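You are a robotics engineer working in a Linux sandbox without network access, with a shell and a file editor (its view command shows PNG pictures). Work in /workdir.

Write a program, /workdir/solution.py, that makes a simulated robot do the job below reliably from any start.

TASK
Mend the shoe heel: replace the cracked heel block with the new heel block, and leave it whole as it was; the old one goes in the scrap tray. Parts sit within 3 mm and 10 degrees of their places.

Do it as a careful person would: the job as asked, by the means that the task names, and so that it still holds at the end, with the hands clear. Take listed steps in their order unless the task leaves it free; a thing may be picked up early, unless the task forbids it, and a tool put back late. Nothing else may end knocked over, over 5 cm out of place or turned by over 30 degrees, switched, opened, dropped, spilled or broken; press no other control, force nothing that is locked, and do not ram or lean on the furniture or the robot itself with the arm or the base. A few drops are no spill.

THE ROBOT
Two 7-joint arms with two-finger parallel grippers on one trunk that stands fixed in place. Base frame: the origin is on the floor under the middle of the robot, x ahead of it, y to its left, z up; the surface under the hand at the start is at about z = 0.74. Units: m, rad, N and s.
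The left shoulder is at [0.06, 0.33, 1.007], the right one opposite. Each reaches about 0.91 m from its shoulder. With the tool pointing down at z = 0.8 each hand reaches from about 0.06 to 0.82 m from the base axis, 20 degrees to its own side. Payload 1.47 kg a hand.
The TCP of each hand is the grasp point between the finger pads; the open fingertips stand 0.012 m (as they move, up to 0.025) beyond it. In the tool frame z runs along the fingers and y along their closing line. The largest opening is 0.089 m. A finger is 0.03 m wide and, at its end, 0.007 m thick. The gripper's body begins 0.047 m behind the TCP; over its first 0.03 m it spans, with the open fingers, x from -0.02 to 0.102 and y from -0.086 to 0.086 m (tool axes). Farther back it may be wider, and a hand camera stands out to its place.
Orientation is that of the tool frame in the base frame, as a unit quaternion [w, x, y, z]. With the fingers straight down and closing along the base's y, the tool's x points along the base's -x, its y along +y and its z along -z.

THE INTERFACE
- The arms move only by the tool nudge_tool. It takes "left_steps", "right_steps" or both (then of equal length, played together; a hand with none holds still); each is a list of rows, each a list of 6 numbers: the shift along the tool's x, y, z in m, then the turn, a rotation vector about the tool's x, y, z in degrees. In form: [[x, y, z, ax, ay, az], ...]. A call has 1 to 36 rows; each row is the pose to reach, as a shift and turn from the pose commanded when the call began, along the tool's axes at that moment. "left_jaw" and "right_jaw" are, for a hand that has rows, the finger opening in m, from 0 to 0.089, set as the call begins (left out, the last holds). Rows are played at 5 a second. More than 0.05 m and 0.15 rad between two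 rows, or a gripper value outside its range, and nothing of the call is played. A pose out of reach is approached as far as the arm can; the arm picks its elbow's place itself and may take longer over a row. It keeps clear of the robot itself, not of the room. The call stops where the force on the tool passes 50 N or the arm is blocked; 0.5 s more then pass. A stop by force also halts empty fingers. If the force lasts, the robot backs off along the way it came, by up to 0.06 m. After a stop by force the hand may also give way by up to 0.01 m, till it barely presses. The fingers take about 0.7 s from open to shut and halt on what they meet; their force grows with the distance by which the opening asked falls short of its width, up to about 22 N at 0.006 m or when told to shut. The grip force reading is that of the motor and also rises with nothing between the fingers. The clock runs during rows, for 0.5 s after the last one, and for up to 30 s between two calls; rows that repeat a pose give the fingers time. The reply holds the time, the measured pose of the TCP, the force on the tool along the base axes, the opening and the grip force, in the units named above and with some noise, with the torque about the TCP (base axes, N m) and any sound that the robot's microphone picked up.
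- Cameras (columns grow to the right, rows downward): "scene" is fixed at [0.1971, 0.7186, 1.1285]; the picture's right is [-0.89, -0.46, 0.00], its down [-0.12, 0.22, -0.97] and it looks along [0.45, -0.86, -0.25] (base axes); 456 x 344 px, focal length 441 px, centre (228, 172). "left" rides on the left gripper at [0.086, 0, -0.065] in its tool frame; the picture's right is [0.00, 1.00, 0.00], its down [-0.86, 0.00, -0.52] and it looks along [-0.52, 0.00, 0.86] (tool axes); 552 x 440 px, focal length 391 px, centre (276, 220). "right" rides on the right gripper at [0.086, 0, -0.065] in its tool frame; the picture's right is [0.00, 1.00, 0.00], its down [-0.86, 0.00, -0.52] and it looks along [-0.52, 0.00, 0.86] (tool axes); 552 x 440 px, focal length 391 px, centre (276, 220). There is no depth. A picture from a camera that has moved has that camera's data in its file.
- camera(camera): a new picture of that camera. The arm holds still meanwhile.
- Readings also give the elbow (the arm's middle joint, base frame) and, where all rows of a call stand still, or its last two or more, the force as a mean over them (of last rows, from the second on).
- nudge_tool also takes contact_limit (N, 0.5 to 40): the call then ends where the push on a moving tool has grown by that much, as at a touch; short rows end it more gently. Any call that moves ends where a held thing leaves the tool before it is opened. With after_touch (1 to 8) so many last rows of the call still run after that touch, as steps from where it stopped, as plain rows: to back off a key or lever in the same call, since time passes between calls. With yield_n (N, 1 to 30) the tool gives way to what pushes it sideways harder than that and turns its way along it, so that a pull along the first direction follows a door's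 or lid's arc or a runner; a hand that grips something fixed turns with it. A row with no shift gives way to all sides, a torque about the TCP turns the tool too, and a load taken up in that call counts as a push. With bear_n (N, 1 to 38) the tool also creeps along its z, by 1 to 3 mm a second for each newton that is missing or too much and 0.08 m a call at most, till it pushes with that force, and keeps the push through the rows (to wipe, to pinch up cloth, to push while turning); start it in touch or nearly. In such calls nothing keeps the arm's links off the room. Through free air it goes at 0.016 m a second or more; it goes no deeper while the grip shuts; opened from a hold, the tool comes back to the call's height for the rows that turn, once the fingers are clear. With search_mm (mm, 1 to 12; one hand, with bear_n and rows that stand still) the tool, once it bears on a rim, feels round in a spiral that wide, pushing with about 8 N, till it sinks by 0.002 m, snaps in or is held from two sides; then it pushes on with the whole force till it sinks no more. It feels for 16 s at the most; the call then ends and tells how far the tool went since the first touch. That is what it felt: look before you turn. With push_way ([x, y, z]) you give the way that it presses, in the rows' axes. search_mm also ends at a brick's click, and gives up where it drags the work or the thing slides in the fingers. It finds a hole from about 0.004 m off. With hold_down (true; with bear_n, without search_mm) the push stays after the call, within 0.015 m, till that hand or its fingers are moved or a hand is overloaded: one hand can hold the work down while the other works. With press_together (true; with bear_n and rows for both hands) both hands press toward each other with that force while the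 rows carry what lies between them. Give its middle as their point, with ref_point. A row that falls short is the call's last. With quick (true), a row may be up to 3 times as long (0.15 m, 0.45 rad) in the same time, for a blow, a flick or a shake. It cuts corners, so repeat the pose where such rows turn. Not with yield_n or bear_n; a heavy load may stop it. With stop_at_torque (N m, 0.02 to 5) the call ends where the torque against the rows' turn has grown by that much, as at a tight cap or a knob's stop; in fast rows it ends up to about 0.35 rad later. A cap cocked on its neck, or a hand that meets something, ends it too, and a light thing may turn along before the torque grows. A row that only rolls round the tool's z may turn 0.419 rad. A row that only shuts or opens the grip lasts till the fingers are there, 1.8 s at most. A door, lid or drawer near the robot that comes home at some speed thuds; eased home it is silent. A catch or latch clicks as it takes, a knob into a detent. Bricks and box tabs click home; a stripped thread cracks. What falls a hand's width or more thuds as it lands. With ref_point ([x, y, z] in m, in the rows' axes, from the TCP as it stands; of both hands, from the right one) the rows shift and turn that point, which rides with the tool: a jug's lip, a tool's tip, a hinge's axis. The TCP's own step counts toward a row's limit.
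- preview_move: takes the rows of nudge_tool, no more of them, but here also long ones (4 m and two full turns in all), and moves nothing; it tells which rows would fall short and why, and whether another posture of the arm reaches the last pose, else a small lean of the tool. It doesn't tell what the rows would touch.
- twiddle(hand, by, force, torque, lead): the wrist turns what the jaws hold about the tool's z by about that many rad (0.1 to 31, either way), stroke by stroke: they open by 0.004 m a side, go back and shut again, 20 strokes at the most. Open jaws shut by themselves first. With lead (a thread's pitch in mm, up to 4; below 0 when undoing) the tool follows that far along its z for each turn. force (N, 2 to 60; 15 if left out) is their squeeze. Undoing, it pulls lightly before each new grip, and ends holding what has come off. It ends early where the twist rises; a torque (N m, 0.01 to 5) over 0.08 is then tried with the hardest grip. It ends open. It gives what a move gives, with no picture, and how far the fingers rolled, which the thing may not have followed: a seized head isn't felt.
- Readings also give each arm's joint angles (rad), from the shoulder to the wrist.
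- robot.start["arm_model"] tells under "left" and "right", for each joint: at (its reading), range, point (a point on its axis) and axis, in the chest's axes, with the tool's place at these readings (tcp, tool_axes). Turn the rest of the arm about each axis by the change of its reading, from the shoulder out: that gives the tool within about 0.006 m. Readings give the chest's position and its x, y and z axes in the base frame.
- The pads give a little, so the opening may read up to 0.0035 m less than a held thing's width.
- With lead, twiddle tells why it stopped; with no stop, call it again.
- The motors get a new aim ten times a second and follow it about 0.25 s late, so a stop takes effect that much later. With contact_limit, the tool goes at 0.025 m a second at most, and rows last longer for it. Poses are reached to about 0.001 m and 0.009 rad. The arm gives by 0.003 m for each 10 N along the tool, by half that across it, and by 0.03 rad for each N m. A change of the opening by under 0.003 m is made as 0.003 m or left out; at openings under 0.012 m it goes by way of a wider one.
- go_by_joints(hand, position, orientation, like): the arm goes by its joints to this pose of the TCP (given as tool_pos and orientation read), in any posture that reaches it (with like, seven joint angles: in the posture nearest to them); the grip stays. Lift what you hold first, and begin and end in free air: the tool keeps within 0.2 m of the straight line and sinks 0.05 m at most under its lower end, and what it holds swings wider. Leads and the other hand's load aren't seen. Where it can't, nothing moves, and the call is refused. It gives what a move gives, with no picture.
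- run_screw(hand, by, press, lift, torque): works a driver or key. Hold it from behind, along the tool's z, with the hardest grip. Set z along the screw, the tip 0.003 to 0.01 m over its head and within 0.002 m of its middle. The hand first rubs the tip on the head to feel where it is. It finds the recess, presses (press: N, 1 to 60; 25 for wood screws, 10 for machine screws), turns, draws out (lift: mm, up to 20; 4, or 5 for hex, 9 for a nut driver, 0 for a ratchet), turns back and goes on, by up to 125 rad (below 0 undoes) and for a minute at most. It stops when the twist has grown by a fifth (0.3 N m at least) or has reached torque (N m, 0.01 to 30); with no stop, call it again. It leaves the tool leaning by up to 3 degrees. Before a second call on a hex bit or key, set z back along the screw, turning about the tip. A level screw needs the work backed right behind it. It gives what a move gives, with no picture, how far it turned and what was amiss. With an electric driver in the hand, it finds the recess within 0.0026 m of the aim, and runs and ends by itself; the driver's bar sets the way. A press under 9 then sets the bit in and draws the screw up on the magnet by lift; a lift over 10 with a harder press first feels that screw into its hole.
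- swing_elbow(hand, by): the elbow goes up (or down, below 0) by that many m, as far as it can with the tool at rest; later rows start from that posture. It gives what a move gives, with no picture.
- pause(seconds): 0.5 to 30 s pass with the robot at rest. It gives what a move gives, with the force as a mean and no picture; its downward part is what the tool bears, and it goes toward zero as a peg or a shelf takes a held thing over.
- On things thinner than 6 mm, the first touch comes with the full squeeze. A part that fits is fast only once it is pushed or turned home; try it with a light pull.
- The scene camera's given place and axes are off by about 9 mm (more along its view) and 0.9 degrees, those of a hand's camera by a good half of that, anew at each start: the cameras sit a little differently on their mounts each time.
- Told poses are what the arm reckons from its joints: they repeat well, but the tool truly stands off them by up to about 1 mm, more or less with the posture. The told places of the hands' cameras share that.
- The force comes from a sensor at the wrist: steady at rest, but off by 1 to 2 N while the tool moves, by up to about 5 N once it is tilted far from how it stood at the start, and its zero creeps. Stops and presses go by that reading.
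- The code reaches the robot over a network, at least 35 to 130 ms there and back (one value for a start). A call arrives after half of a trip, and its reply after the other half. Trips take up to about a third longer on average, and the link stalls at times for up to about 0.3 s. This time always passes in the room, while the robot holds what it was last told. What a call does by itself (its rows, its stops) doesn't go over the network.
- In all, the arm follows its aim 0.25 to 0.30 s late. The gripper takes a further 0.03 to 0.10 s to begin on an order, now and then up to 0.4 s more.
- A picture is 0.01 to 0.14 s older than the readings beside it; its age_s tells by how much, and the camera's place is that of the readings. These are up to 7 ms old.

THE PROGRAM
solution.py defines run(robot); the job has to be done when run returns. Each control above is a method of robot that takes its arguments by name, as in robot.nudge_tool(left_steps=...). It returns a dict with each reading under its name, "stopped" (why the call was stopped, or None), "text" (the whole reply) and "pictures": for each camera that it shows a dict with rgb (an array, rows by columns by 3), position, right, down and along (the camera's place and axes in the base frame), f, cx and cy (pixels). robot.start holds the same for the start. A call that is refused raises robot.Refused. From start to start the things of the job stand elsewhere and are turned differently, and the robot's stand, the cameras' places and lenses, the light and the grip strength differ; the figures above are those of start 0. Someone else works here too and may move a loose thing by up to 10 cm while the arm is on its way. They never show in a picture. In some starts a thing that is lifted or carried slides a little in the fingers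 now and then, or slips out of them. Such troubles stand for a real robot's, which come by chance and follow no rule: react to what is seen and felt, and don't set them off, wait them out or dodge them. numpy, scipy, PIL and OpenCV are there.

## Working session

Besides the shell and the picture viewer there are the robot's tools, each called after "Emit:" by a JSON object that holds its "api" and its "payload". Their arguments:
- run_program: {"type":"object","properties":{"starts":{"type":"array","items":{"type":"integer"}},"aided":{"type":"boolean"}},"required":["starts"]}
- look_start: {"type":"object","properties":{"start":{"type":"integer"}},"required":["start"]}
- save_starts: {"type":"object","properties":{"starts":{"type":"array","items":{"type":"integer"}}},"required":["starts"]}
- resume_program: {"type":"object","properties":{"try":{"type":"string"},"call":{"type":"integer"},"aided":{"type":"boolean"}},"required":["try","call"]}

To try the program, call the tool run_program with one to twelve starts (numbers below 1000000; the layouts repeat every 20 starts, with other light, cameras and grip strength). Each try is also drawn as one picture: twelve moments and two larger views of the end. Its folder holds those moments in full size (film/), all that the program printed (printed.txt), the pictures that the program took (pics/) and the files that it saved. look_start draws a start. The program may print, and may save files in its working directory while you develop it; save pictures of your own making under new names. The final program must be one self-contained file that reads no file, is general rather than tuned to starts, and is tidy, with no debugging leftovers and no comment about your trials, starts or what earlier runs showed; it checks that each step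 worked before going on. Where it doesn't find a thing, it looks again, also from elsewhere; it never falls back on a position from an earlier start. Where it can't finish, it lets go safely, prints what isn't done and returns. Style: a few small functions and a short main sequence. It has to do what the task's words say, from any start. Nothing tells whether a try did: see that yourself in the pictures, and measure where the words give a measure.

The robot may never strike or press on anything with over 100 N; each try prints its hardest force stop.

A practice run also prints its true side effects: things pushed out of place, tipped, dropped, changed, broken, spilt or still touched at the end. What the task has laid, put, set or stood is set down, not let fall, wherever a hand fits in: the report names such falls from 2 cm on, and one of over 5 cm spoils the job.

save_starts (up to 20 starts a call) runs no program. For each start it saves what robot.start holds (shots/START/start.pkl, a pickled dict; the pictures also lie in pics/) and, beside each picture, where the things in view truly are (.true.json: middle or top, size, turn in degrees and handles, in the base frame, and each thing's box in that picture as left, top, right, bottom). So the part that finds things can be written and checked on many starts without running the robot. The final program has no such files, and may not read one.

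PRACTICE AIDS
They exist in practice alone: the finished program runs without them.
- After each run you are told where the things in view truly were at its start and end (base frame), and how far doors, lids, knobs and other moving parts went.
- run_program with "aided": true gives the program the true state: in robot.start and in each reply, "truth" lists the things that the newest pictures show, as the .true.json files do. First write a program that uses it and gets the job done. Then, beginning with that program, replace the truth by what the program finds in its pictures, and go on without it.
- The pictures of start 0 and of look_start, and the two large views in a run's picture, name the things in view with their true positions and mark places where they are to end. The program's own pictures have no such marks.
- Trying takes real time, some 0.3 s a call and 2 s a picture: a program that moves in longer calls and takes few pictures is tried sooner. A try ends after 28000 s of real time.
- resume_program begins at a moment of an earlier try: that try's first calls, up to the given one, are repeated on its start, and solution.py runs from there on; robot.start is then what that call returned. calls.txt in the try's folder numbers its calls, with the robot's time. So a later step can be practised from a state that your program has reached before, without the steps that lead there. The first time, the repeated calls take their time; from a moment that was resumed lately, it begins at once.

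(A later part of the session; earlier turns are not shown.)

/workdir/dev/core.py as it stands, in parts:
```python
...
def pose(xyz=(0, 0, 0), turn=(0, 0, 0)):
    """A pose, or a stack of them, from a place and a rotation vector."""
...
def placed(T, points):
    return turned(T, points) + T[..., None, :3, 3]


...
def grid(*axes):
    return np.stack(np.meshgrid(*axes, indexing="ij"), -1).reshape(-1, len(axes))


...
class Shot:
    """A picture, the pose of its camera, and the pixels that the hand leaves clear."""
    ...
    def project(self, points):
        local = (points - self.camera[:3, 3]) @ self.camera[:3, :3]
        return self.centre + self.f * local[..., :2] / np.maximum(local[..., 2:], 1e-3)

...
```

Emit:
{"api": "run_program", "payload": {"starts": [42,43,45,56,57,58,59,60,61,62], "aided": true}}

```text
start 42: the program ran to its end; ended at 318 s after 174 calls; force stops 0; side effects: none; picture: runs/022_start42/film.png
truly, at the start (base frame, m): upturned shoe middle [0.623, -0.011, 0.823], turned -75.0 degrees; heel lift middle [0.602, 0.071, 0.847], turned -75.0 degrees; new heel block middle [0.53, -0.311, 0.764], turned -77.0 degrees; heel band middle [0.602, 0.07, 0.88], turned -75.0 degrees; rubber heel tip middle [0.602, 0.07, 0.891], turned -75.0 degrees; cracked heel block middle [0.602, 0.071, 0.863], turned -75.0 degrees; scrap tray top [0.576, 0.177, 0.756], turned -88.0 degrees
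truly, at the end (base frame, m): upturned shoe middle [0.624, -0.011, 0.823], turned -75.0 degrees; heel lift middle [0.602, 0.07, 0.847], turned -75.0 degrees; new heel block middle [0.603, 0.07, 0.863], turned -75.0 degrees; heel band middle [0.602, 0.07, 0.88], turned -75.0 degrees; rubber heel tip middle [0.602, 0.07, 0.891], turned -75.0 degrees; cracked heel block middle [0.569, 0.177, 0.768], turned 2.0 degrees; scrap tray top [0.576, 0.177, 0.756], turned -88.0 degrees
DROP rubber heel tip [0.638 0.129 0.94 ]
37 Trying again: the rubber heel tip slipped out of the fingers.
DROP heel band [0.646 0.269 0.819]
132 Trying again: the heel band slipped out of the fingers.
150 Trying again: the heel band couldn't be pulled clear.
312 The heel is mended.
t=318 calls=174 pics=46 elbows 0.37 0.39

start 43: the program ran to its end; ended at 302 s after 171 calls; force stops 0; side effects: none; picture: runs/022_start43/film.png
truly, at the start (base frame, m): upturned shoe middle [0.63, 0.02, 0.823], turned -89.0 degrees; heel lift middle [0.63, 0.104, 0.847], turned -89.0 degrees; new heel block middle [0.63, -0.324, 0.752], turned -52.0 degrees; heel band middle [0.63, 0.104, 0.88], turned -89.0 degrees; rubber heel tip middle [0.63, 0.104, 0.891], turned -89.0 degrees; cracked heel block middle [0.63, 0.104, 0.863], turned -89.0 degrees; scrap tray top [0.61, 0.214, 0.756], turned -91.0 degrees; heel work board middle [0.627, 0.014, 0.746], turned -91.0 degrees
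truly, at the end (base frame, m): upturned shoe middle [0.631, 0.02, 0.823], turned -90.0 degrees; heel lift middle [0.63, 0.104, 0.847], turned -90.0 degrees; new heel block middle [0.63, 0.104, 0.863], turned -90.0 degrees; heel band middle [0.63, 0.104, 0.88], turned -90.0 degrees; rubber heel tip middle [0.63, 0.104, 0.891], turned -90.0 degrees; cracked heel block middle [0.611, 0.214, 0.768], turned -2.0 degrees; scrap tray top [0.61, 0.214, 0.756], turned -91.0 degrees
DROP heel band [0.685 0.299 0.819]
65 Trying again: the heel band slipped out of the fingers.
DROP rubber heel tip [0.63  0.252 0.869]
241 Trying again: the rubber heel tip slipped out of the fingers.
296 The heel is mended.
t=302 calls=171 pics=48 elbows 0.50 0.37

start 45: the program ran to its end; ended at 300 s after 166 calls; force stops 0; side effects: none; picture: runs/022_start45/film.png
truly, at the start (base frame, m): upturned shoe middle [0.498, 0.045, 0.823], turned -115.0 degrees; heel lift middle [0.533, 0.122, 0.847], turned -115.0 degrees; new heel block middle [0.411, -0.258, 0.761], turned -83.0 degrees; heel band middle [0.533, 0.121, 0.88], turned -115.0 degrees; rubber heel tip middle [0.533, 0.121, 0.891], turned -115.0 degrees; cracked heel block middle [0.533, 0.122, 0.863], turned -115.0 degrees; scrap tray top [0.457, 0.264, 0.756], turned -89.0 degrees; heel work board middle [0.482, 0.065, 0.746], turned -89.0 degrees; scrap tray middle [0.457, 0.264, 0.764], turned -89.0 degrees
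truly, at the end (base frame, m): upturned shoe middle [0.498, 0.045, 0.823], turned -115.0 degrees; heel lift middle [0.533, 0.121, 0.847], turned -115.0 degrees; new heel block middle [0.534, 0.122, 0.863], turned -114.0 degrees; heel band middle [0.534, 0.121, 0.88], turned -115.0 degrees; rubber heel tip middle [0.533, 0.121, 0.891], turned -114.0 degrees; cracked heel block middle [0.458, 0.265, 0.768], turned 1.0 degrees; scrap tray top [0.457, 0.264, 0.756], turned -89.0 degrees; scrap tray middle [0.457, 0.264, 0.764], turned -89.0 degrees
DROP rubber heel tip [0.532 0.363 0.819]
38 Trying again: the rubber heel tip slipped out of the fingers.
DROP new heel block [ 0.58 -0.11  0.95]
148 Trying again: the new heel block slipped out of the fingers.
294 The heel is mended.
t=300 calls=166 pics=42 elbows 0.40 0.33

start 56: the program ran to its end; ended at 266 s after 153 calls; force stops 0; side effects: none; picture: runs/022_start56/film.png
truly, at the start (base frame, m): upturned shoe middle [0.692, -0.052, 0.823], turned -50.0 degrees; heel lift middle [0.637, 0.012, 0.847], turned -50.0 degrees; new heel block middle [0.583, -0.23, 0.764], turned 82.0 degrees; heel band middle [0.637, 0.012, 0.88], turned -50.0 degrees; rubber heel tip middle [0.637, 0.012, 0.891], turned -50.0 degrees; cracked heel block middle [0.637, 0.012, 0.863], turned -50.0 degrees; scrap tray top [0.652, 0.243, 0.756], turned -88.0 degrees; scrap tray middle [0.652, 0.243, 0.764], turned -88.0 degrees
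truly, at the end (base frame, m): upturned shoe middle [0.692, -0.052, 0.823], turned -50.0 degrees; heel lift middle [0.637, 0.012, 0.847], turned -50.0 degrees; new heel block middle [0.638, 0.012, 0.863], turned -50.0 degrees; heel band middle [0.638, 0.012, 0.88], turned -50.0 degrees; rubber heel tip middle [0.637, 0.012, 0.891], turned -50.0 degrees; cracked heel block middle [0.652, 0.243, 0.768], turned 2.0 degrees; scrap tray top [0.652, 0.243, 0.756], turned -88.0 degrees
DROP heel band [0.656 0.474 0.818]
68 Trying again: the heel band slipped out of the fingers.
DROP rubber heel tip [0.583 0.31  0.82 ]
216 Trying again: the rubber heel tip slipped out of the fingers.
260 The heel is mended.
t=266 calls=153 pics=42 elbows 0.40 0.33

start 57: the program ran to its end; ended at 157 s after 81 calls; force stops 0; side effects: none; picture: runs/022_start57/film.png
truly, at the start (base frame, m): upturned shoe middle [0.632, -0.099, 0.823], turned -96.0 degrees; heel lift middle [0.641, -0.015, 0.847], turned -96.0 degrees; new heel block middle [0.517, -0.344, 0.764], turned 90.0 degrees; heel band middle [0.641, -0.015, 0.88], turned -96.0 degrees; rubber heel tip middle [0.641, -0.015, 0.891], turned -96.0 degrees; cracked heel block middle [0.641, -0.015, 0.863], turned -96.0 degrees; scrap tray top [0.494, 0.001, 0.756], turned -95.0 degrees; scrap tray middle [0.494, 0.001, 0.764], turned -95.0 degrees
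truly, at the end (base frame, m): upturned shoe middle [0.632, -0.099, 0.823], turned -96.0 degrees; heel lift middle [0.641, -0.015, 0.847], turned -96.0 degrees; heel band middle [0.641, -0.015, 0.88], turned -96.0 degrees; rubber heel tip middle [0.638, -0.203, 0.899], turned -125.0 degrees; cracked heel block middle [0.641, -0.015, 0.863], turned -96.0 degrees; scrap tray top [0.494, 0.001, 0.756], turned -95.0 degrees
DROP rubber heel tip [ 0.637 -0.195  0.948]
44 Trying again: the rubber heel tip slipped out of the fingers.
150 Stopped: the rubber heel tip isn't to be seen. Not done: taking off the tip, taking off the band, scrapping the cracked block, fitting the new block, putting back the band, pressing on the tip.
t=157 calls=81 pics=21 elbows 0.38 0.39

start 58: the program ran to its end; ended at 423 s after 204 calls; force stops 0; side effects: none; picture: runs/022_start58/film.png
truly, at the start (base frame, m): upturned shoe middle [0.648, 0.092, 0.823], turned -83.0 degrees; heel lift middle [0.638, 0.176, 0.847], turned -83.0 degrees; new heel block middle [0.646, -0.249, 0.761], turned 18.0 degrees; heel band middle [0.638, 0.176, 0.88], turned -83.0 degrees; rubber heel tip middle [0.638, 0.176, 0.891], turned -83.0 degrees; cracked heel block middle [0.638, 0.176, 0.863], turned -83.0 degrees; scrap tray top [0.57, 0.268, 0.756], turned -84.0 degrees; heel work board middle [0.611, 0.071, 0.746], turned -84.0 degrees
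truly, at the end (base frame, m): upturned shoe middle [0.648, 0.092, 0.823], turned -83.0 degrees; heel lift middle [0.637, 0.176, 0.847], turned -83.0 degrees; new heel block middle [0.638, 0.176, 0.863], turned -84.0 degrees; heel band middle [0.551, 0.173, 0.756], turned -83.0 degrees; rubber heel tip middle [0.549, -0.076, 0.757], turned -83.0 degrees; cracked heel block middle [0.576, 0.273, 0.768], turned 7.0 degrees; scrap tray top [0.573, 0.268, 0.756], turned -83.0 degrees
DROP new heel block [ 0.65  -0.269  0.82 ]
122 Trying again: the new heel block slipped out of the fingers.
DROP heel band [0.583 0.165 0.94 ]
206 Trying again: the heel band slipped out of the fingers.
226 Trying again: the fingers didn't get down round the heel band.
245 Trying again: the fingers didn't get down round the heel band.
262 Trying again: the fingers didn't get down round the heel band.
278 Trying again: the fingers didn't get down round the heel band.
296 Trying again: the fingers didn't get down round the heel band.
313 Trying again: the fingers didn't get down round the heel band.
329 Trying again: the fingers didn't get down round the heel band.
353 Trying again: the fingers didn't get down round the heel band.
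374 Trying again: the fingers didn't get down round the heel band.
390 Trying again: the fingers didn't get down round the heel band.
412 Trying again: the fingers didn't get down round the heel band.
416 Stopped: the heel band couldn't be brought to its place. Not done: putting back the band, pressing on the tip.
t=423 calls=204 pics=47 elbows 0.40 0.40

start 59: the program ran to its end; ended at 256 s after 138 calls; force stops 0; side effects: heel block on the floor; picture: runs/022_start59/film.png
truly, at the start (base frame, m): upturned shoe middle [0.536, 0.048, 0.823], turned -75.0 degrees; heel lift middle [0.515, 0.129, 0.847], turned -75.0 degrees; new heel block middle [0.423, -0.203, 0.761], turned -97.0 degrees; heel band middle [0.515, 0.129, 0.88], turned -75.0 degrees; rubber heel tip middle [0.515, 0.129, 0.891], turned -75.0 degrees; cracked heel block middle [0.515, 0.129, 0.863], turned -75.0 degrees; scrap tray top [0.503, 0.32, 0.756], turned -89.0 degrees; heel work board middle [0.527, 0.121, 0.746], turned -89.0 degrees; scrap tray middle [0.503, 0.32, 0.764], turned -89.0 degrees
truly, at the end (base frame, m): upturned shoe middle [0.536, 0.048, 0.823], turned -75.0 degrees; heel lift middle [0.515, 0.129, 0.847], turned -75.0 degrees; heel band middle [0.457, 0.578, 0.744], turned -75.0 degrees; rubber heel tip middle [0.505, 0.478, 0.745], turned -75.0 degrees; cracked heel block middle [0.503, 0.32, 0.768], turned 1.0 degrees; scrap tray top [0.503, 0.32, 0.756], turned -89.0 degrees; scrap tray middle [0.503, 0.32, 0.764], turned -89.0 degrees
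DROP new heel block [ 0.43  -0.196  0.819]
129 Trying again: the new heel block slipped out of the fingers.
DROP new heel block [0.486 0.174 0.957]
190 Trying again: the new heel block slipped out of the fingers.
250 Stopped: the new heel block isn't to be seen. Not done: fitting the new block, putting back the band, pressing on the tip.
t=256 calls=138 pics=38 elbows 0.40 0.38

start 60: the program ran to its end; ended at 274 s after 158 calls; force stops 0; side effects: none; picture: runs/022_start60/film.png
truly, at the start (base frame, m): upturned shoe middle [0.538, -0.206, 0.823], turned -88.0 degrees; heel lift middle [0.536, -0.121, 0.847], turned -88.0 degrees; new heel block middle [0.594, -0.429, 0.752], turned -160.0 degrees; heel band middle [0.536, -0.121, 0.88], turned -88.0 degrees; rubber heel tip middle [0.536, -0.121, 0.891], turned -88.0 degrees; cracked heel block middle [0.536, -0.121, 0.863], turned -88.0 degrees; scrap tray top [0.49, 0.1, 0.756], turned -85.0 degrees; scrap tray middle [0.49, 0.1, 0.764], turned -85.0 degrees; heel work board middle [0.529, -0.097, 0.746], turned -85.0 degrees
truly, at the end (base frame, m): upturned shoe middle [0.538, -0.206, 0.823], turned -88.0 degrees; heel lift middle [0.536, -0.121, 0.847], turned -88.0 degrees; new heel block middle [0.536, -0.121, 0.863], turned -88.0 degrees; heel band middle [0.536, -0.122, 0.88], turned -86.0 degrees; rubber heel tip middle [0.536, -0.121, 0.891], turned -87.0 degrees; cracked heel block middle [0.489, 0.1, 0.768], turned 5.0 degrees; scrap tray top [0.49, 0.1, 0.756], turned -85.0 degrees
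DROP rubber heel tip [ 0.657 -0.257  0.95 ]
48 Trying again: the rubber heel tip slipped out of the fingers.
DROP rubber heel tip [ 0.737 -0.299  0.82 ]
69 Trying again: the rubber heel tip slipped out of the fingers.
266 The heel is mended.
t=274 calls=158 pics=41 elbows 0.38 0.51

start 61: the program ran to its end; ended at 271 s after 159 calls; force stops 0; side effects: none; picture: runs/022_start61/film.png
truly, at the start (base frame, m): upturned shoe middle [0.51, -0.022, 0.823], turned -105.0 degrees; heel lift middle [0.532, 0.06, 0.847], turned -105.0 degrees; new heel block middle [0.362, -0.234, 0.761], turned 91.0 degrees; heel band middle [0.532, 0.06, 0.88], turned -105.0 degrees; rubber heel tip middle [0.532, 0.06, 0.891], turned -105.0 degrees; cracked heel block middle [0.532, 0.06, 0.863], turned -105.0 degrees; scrap tray top [0.466, 0.263, 0.756], turned -89.0 degrees; scrap tray middle [0.466, 0.263, 0.764], turned -89.0 degrees; heel work board middle [0.489, 0.064, 0.746], turned -89.0 degrees
truly, at the end (base frame, m): upturned shoe middle [0.511, -0.022, 0.823], turned -105.0 degrees; heel lift middle [0.533, 0.06, 0.847], turned -105.0 degrees; new heel block middle [0.532, 0.06, 0.863], turned -104.0 degrees; heel band middle [0.532, 0.059, 0.88], turned -104.0 degrees; rubber heel tip middle [0.532, 0.06, 0.891], turned -104.0 degrees; cracked heel block middle [0.468, 0.264, 0.768], turned 1.0 degrees; scrap tray top [0.466, 0.263, 0.756], turned -89.0 degrees; scrap tray middle [0.466, 0.263, 0.764], turned -89.0 degrees
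115 Trying again: the new heel block slipped out of the fingers.
126 Trying again: the new heel block has moved.
DROP rubber heel tip [0.545 0.364 0.82 ]
227 Trying again: the rubber heel tip slipped out of the fingers.
265 The heel is mended.
t=271 calls=159 pics=44 elbows 0.37 0.30

start 62: the program ran to its end; ended at 183 s after 83 calls; force stops 0; side effects: none; picture: runs/022_start62/film.png
truly, at the start (base frame, m): upturned shoe middle [0.623, -0.011, 0.823], turned -75.0 degrees; heel lift middle [0.602, 0.071, 0.847], turned -75.0 degrees; new heel block middle [0.53, -0.311, 0.764], turned -77.0 degrees; heel band middle [0.602, 0.07, 0.88], turned -75.0 degrees; rubber heel tip middle [0.602, 0.07, 0.891], turned -75.0 degrees; cracked heel block middle [0.602, 0.071, 0.863], turned -75.0 degrees; scrap tray top [0.576, 0.177, 0.756], turned -88.0 degrees; scrap tray middle [0.576, 0.177, 0.764], turned -88.0 degrees; heel work board middle [0.603, -0.022, 0.746], turned -88.0 degrees
truly, at the end (base frame, m): upturned shoe middle [0.623, -0.011, 0.823], turned -75.0 degrees; heel lift middle [0.602, 0.071, 0.847], turned -75.0 degrees; new heel block middle [0.53, -0.311, 0.764], turned -77.0 degrees; heel band middle [0.602, 0.07, 0.88], turned -75.0 degrees; rubber heel tip middle [0.627, 0.113, 0.775], turned 80.0 degrees; cracked heel block middle [0.602, 0.07, 0.863], turned -75.0 degrees; scrap tray top [0.576, 0.177, 0.756], turned -88.0 degrees
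DROP rubber heel tip [0.621 0.097 0.94 ]
38 Trying again: the rubber heel tip slipped out of the fingers.
177 Stopped: the rubber heel tip isn't to be seen. Not done: taking off the tip, taking off the band, scrapping the cracked block, fitting the new block, putting back the band, pressing on the tip.
t=183 calls=83 pics=23 elbows 0.46 0.38
```

```bash
cd /workdir && awk '/DROP heel band/{f=1} f' runs/022_start58/log.txt | cut -c1-215 | head -64; grep -n "tray" runs/022_start58/log.txt | cut -c1-200
```

```text
 202.9 c120 DROP heel band
 204.2 c121     l 4 {'left_jaw': 0.07} [0.6344, 0.2045, 0.94] F [0.1, -0.1, -0.1] w 0.0701 j7 -88 E [0.2099, 0.208, 1.2332]  
 206.2 c122     l 4 {'left_jaw': 0.0} [0.6344, 0.2044, 0.94] F [0.1, -0.1, 0.0] w 0.0 j7 -88 E [0.2099, 0.208, 1.2332]  
 206.2 c122 PRINT Trying again: the heel band slipped out of the fingers.
 206.2 c122 >> recover heel band
 207.8 c123     l 4 {'left_jaw': 0.007} [0.6344, 0.2044, 0.94] F [0.1, -0.2, -0.1] w 0.008 j7 -88 E [0.2099, 0.208, 1.2332]  
 209.4 c124     l 5  [0.6345, 0.2046, 0.9902] F [0.3, 0.0, 0.0] w 0.008 j7 -86 E [0.2069, 0.218, 1.2401]  
 209.4 c124 >> on_heel heel band
 211.2 c125     l 6 {'left_jaw': 0.06} [0.6365, 0.1744, 0.9604] F [0.0, 0.1, 0.0] w 0.0595 j7 -85 E [0.2109, 0.2032, 1.2299]  
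 211.2 c125 LOOK #34 left (0.6365 0.1744 0.9604) y-83.9 t0.1
 211.2 c126   match heel red 34 q 0.94 moved 0.8 (0.6366 0.1740 0.0006) y-83.9 t0.1 ERR -0.4 -2.0 0.6 yaw -0.9 (true tilt 0) 0.1s
 211.2 c126   match heel gold 34 q 0.41 moved 0.6 (0.6367 0.1744 0.0005) y-84.5 t0.1 ERR -0.3 -1.6 0.5 yaw -1.5 (true tilt 0) 0.0s
 211.2 c126 >> pick heel band
 212.5 c127     l 3 {'left_jaw': 0.06} [0.6371, 0.1736, 0.962] F [0.1, 0.1, 0.0] w 0.0595 j7 -85 E [0.2131, 0.2039, 1.229]  
 212.5 c127 LOOK #35 left (0.6371 0.1736 0.9620) y-84.0 t0.3
 212.5 c128   match heel band gold 35 q 0.30 moved 1.3 (0.6374 0.1746 0.8808) y-84.0 t0.1 ERR 86.4 1.6 124.8 yaw -1.0 (true tilt 180) 0.1s
 212.5 c128   search heel band gold [35] 17131 24  q 0.88 (0.5499 0.1726 0.7565) y-83.2 t0.0 ERR -1.1 -0.4 0.5 yaw -0.2 (true tilt 180) 0.3s
 215.0 c129     l 7 {'left_jaw': 0.06} [0.5503, 0.1711, 0.9174] F [0.2, 0.0, 0.0] w 0.0595 j7 -79 E [0.145, 0.228, 1.2741]  
 215.0 c129 LOOK #36 left (0.5503 0.1711 0.9174) y-83.5 t0.1
 215.0 c130   match heel band gold 36 q 0.95 moved 0.6 (0.5502 0.1721 0.7566) y-83.1 t0.0 ERR -0.8 -0.9 0.6 yaw -0.1 (true tilt 180) 0.1s
 215.0 c130 >> pull_clear heel band (0.5502 0.1721 0.7566) y-83.1 t0.0
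 220.1 c131     l 22 {'left_jaw': 0.07} [0.4842, 0.1331, 0.9041] F [0.0, 0.1, -0.1] w 0.0696 j7 50 E [0.0029, 0.1609, 1.246]  
 220.1 c131 >> straddle heel band (0.5419 0.1673 0.7814) y30.0 t28.6
 220.1 c131 >> feel (0.5419 0.1673 0.7814) y30.0 t28.6
 226.4 c132     l 29 {'contact_limit': 4} [0.5395, 0.1648, 0.7884] F [0.1, -0.4, 0.6] w 0.0696 j7 44 E [0.1119, 0.1261, 1.2181] stopped in row 29 (left hand): the force on the tool changed by as much as was asked; t
 226.4 c132 << left 7.0 mm
 226.4 c132 PRINT Trying again: the fingers didn't get down round the heel band.
 226.4 c132 >> recover heel band
 228.0 c133     l 4 {'left_jaw': 0.0766} [0.5394, 0.1648, 0.7884] F [0.0, -0.3, 0.0] w 0.0768 j7 44 E [0.1119, 0.1261, 1.2181]  
 229.6 c134     l 5  [0.519, 0.1532, 0.8321] F [0.1, 0.1, -0.2] w 0.0768 j7 47 E [0.069, 0.138, 1.234]  
 229.6 c134 >> pick heel band
 234.6 c135     l 22 {'left_jaw': 0.06} [0.5506, 0.1701, 0.9173] F [0.2, 0.0, 0.2] w 0.0595 j7 -76 E [0.1481, 0.2369, 1.276]  
 234.6 c135 LOOK #37 left (0.5506 0.1701 0.9173) y-82.8 t0.1
 234.6 c136   match heel band gold 37 q 0.95 moved 0.2 (0.5501 0.1722 0.7568) y-82.9 t0.0 ERR -0.9 -0.8 0.8 yaw 0.1 (true tilt 180) 0.1s
 234.6 c136 >> pull_clear heel band (0.5501 0.1722 0.7568) y-82.9 t0.0
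 238.9 c137     l 18 {'left_jaw': 0.07} [0.4735, 0.1715, 0.9043] F [0.1, 0.1, 0.0] w 0.0696 j7 66 E [0.073, 0.385, 1.299]  
 238.9 c137 >> straddle heel band (0.5406 0.1722 0.7814) y0.0 t28.6
 238.9 c137 >> feel (0.5406 0.1722 0.7814) y0.0 t28.6
 244.8 c138     l 30 {'contact_limit': 4} [0.5312, 0.1722, 0.7991] F [0.1, 0.0, 0.0] w 0.0696 j7 60 E [0.1621, 0.243, 1.2732] stopped in row 27 (left hand): the force on the tool changed by as much as was asked; the
 244.8 c138 << left 17.7 mm
 244.8 c138 PRINT Trying again: the fingers didn't get down round the heel band.
 244.8 c138 >> recover heel band
 246.4 c139     l 4 {'left_jaw': 0.0766} [0.5312, 0.172, 0.799] F [0.1, 0.1, -0.2] w 0.0768 j7 60 E [0.1621, 0.243, 1.2732]  
 248.0 c140     l 5  [0.507, 0.1723, 0.842] F [0.0, 0.0, -0.2] w 0.0768 j7 63 E [0.1209, 0.2908, 1.2959]  
 248.0 c140 >> pick heel band
 252.2 c141     l 18 {'left_jaw': 0.06} [0.5505, 0.1702, 0.918] F [0.0, -0.1, 0.0] w 0.0595 j7 -72 E [0.1531, 0.258, 1.281]  
 252.2 c141 LOOK #38 left (0.5505 0.1702 0.9180) y-82.9 t0.2
 252.2 c142   match heel band gold 38 q 0.95 moved 0.8 (0.5507 0.1717 0.7569) y-83.2 t0.0 ERR -0.3 -1.3 0.9 yaw -0.2 (true tilt 180) 0.1s
 252.2 c142 >> pull_clear heel band (0.5507 0.1717 0.7569) y-83.2 t0.0
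 255.8 c143     l 14 {'left_jaw': 0.07} [0.4842, 0.2102, 0.9046] F [0.1, 0.0, 0.1] w 0.0696 j7 -8 E [0.059, 0.3961, 1.297]  
 255.8 c143 >> straddle heel band (0.5424 0.1765 0.7814) y-30.0 t28.6
 255.8 c143 >> feel (0.5424 0.1765 0.7814) y-30.0 t28.6
 261.8 c144     l 30 {'contact_limit': 4} [0.5345, 0.1814, 0.7975] F [0.1, 0.1, -0.1] w 0.0696 j7 -21 E [0.1931, 0.337, 1.2731] stopped in row 27 (left hand): the force on the tool changed by as much as was asked; t
 261.8 c144 << left 16.1 mm
 261.8 c144 PRINT Trying again: the fingers didn't get down round the heel band.
 261.8 c144 >> recover heel band
 263.3 c145     l 4 {'left_jaw': 0.0766} [0.5346, 0.1813, 0.7975] F [0.1, -0.1, -0.3] w 0.0768 j7 -21 E [0.1931, 0.337, 1.2731]  
 264.9 c146     l 5  [0.5138, 0.1931, 0.8415] F [0.1, 0.0, -0.2] w 0.0765 j7 -23 E [0.1391, 0.3542, 1.293]  
 264.9 c146 >> pick heel band
 268.3 c147     l 14 {'left_jaw': 0.06} [0.5509, 0.1694, 0.9174] F [0.0, 0.3, 0.1] w 0.0595 j7 -81 E [0.1432, 0.22, 1.271]  
 268.3 c147 LOOK #39 left (0.5509 0.1694 0.9174) y-83.5 t0.2
 268.3 c148   match heel band gold 39 q 0.95 moved 0.7 (0.5501 0.1719 0.7569) y-83.0 t0.0 ERR -0.9 -1.1 0.9 yaw -0.0 (true tilt 180) 0.1s
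 268.3 c148 >> pull_clear heel band (0.5501 0.1719 0.7569) y-83.0 t0.0
 271.9 c149     l 14 {'left_jaw': 0.07} [0.5153, 0.152, 0.9156] F [0.0, 0.0, 0.0] w 0.0696 j7 -116 E [0.1099, 0.2908, 1.2983]  
15:  15.2 c13    search scrap tray green [0, 1, 2] 16854 24  q 0.66 (0.5716 0.2687 0.7646) y-84.3 t0.0  0.3s
92:  83.6 c51    match scrap tray green 14 q 0.78 moved 1.3 (0.5728 0.2681 0.7643) y-84.2 t0.0 ERR 2.8 0.1 0.3 yaw -0.2 (true tilt 0) 0.1s
109:  96.9 c60    match scrap tray green 17 q 0.76 moved 0.3 (0.5728 0.2680 0.7641) y-84.3 t0.0 ERR 2.8 -0.0 0.1 yaw -0.3 (true tilt 0) 0.1s
```

View /workdir/runs/022_start58/film.png

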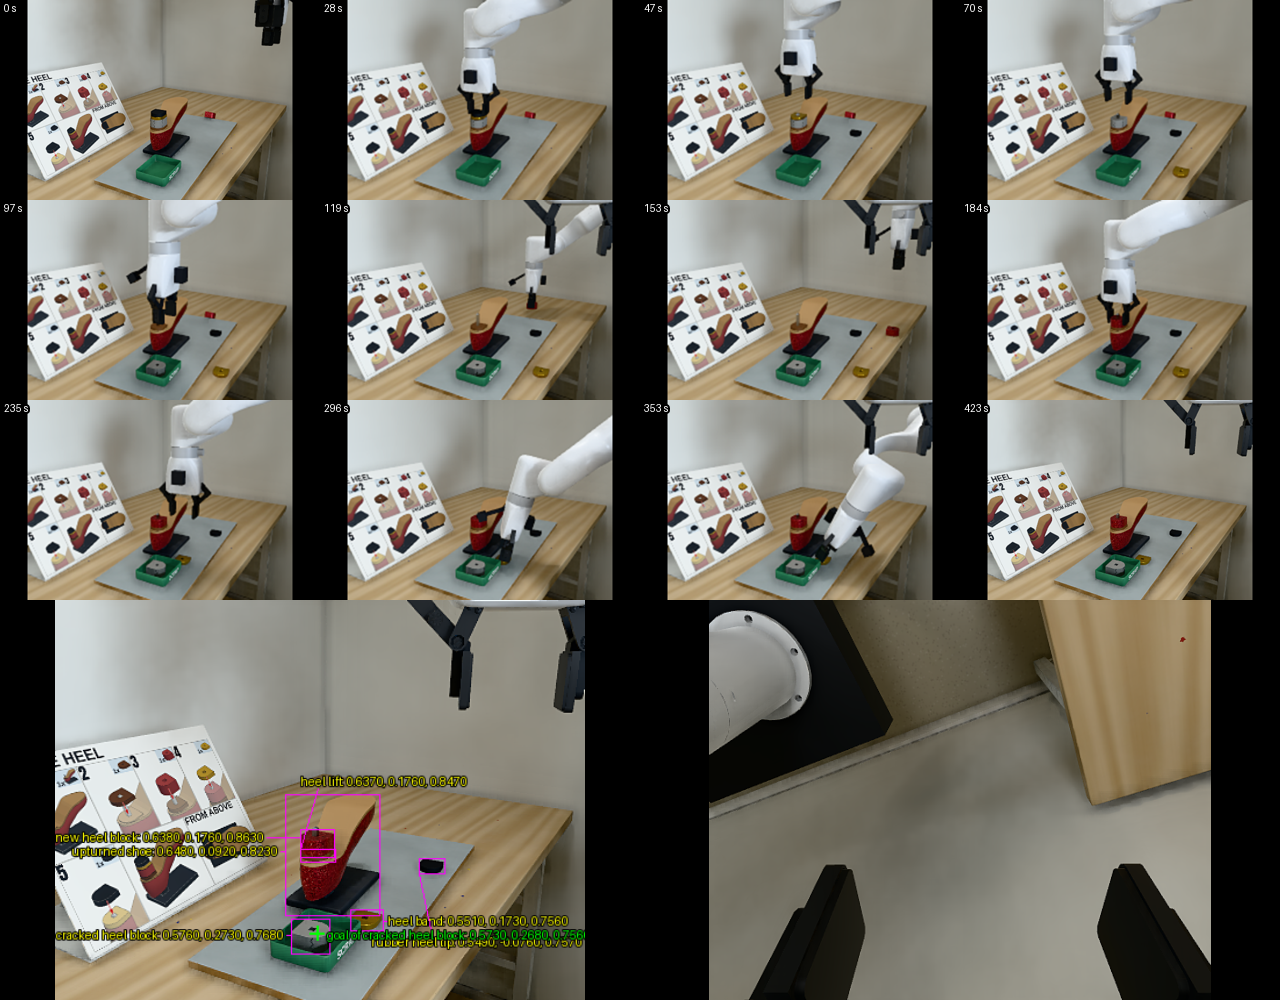

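```bash
cd /workdir && cat > dev/t23.py <<'EOF'
import sys,pickle; sys.path.insert(0,'dev')
from core import *
boxes=eval(sys.argv[1])
ims=[]
for run,idx in (('022_start58',(1,2,36)),('022_start57',(8,10,12))):
    log=pickle.load(open(f'runs/{run}/log.pkl','rb'))
    H=[T for e in log for edges,T,q,name in e.get('found',[]) if name=='heel' and q>0.6][1]
    for i in idx:
        e=log[i]; sh=Shot(e['pic'],e['tool']@e['mount']); im=cv2.resize(e['pic']['rgb'][...,::-1],None,fx=2,fy=2)
        c=sh.project(placed(H,[(0.08,0,0.8)]))[0]*2
        for k,(m,s) in enumerate(boxes):
            P=sh.project(placed(H@pose(m),grid(*[(-.5,.5)]*3)*s))*2+0.5
            for a in range(8):
                for b in (1,2,4):
                    if not a&b: cv2.line(im,tuple(P[a].astype(int).tolist()),tuple(P[a|b].astype(int).tolist()),[(255,255,0),(255,0,255),(0,255,0),(255,0,0)][k],1)
        x,y=np.clip(c-280,0,(1104-560,880-560)).astype(int); ims.append(im[y:y+560,x:x+560])
cv2.imwrite('pics/m.png',np.vstack([np.hstack(ims[:3]),np.hstack(ims[3:])]))
EOF
python3 dev/t23.py "[((0.06,0,0.758),(0.184,0.1,0.012)),((0.01,0,0.80),(0.08,0.06,0.09)),((0.125,0,0.824),(0.146,0.084,0.144))]"
```

```text
(no output)
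```

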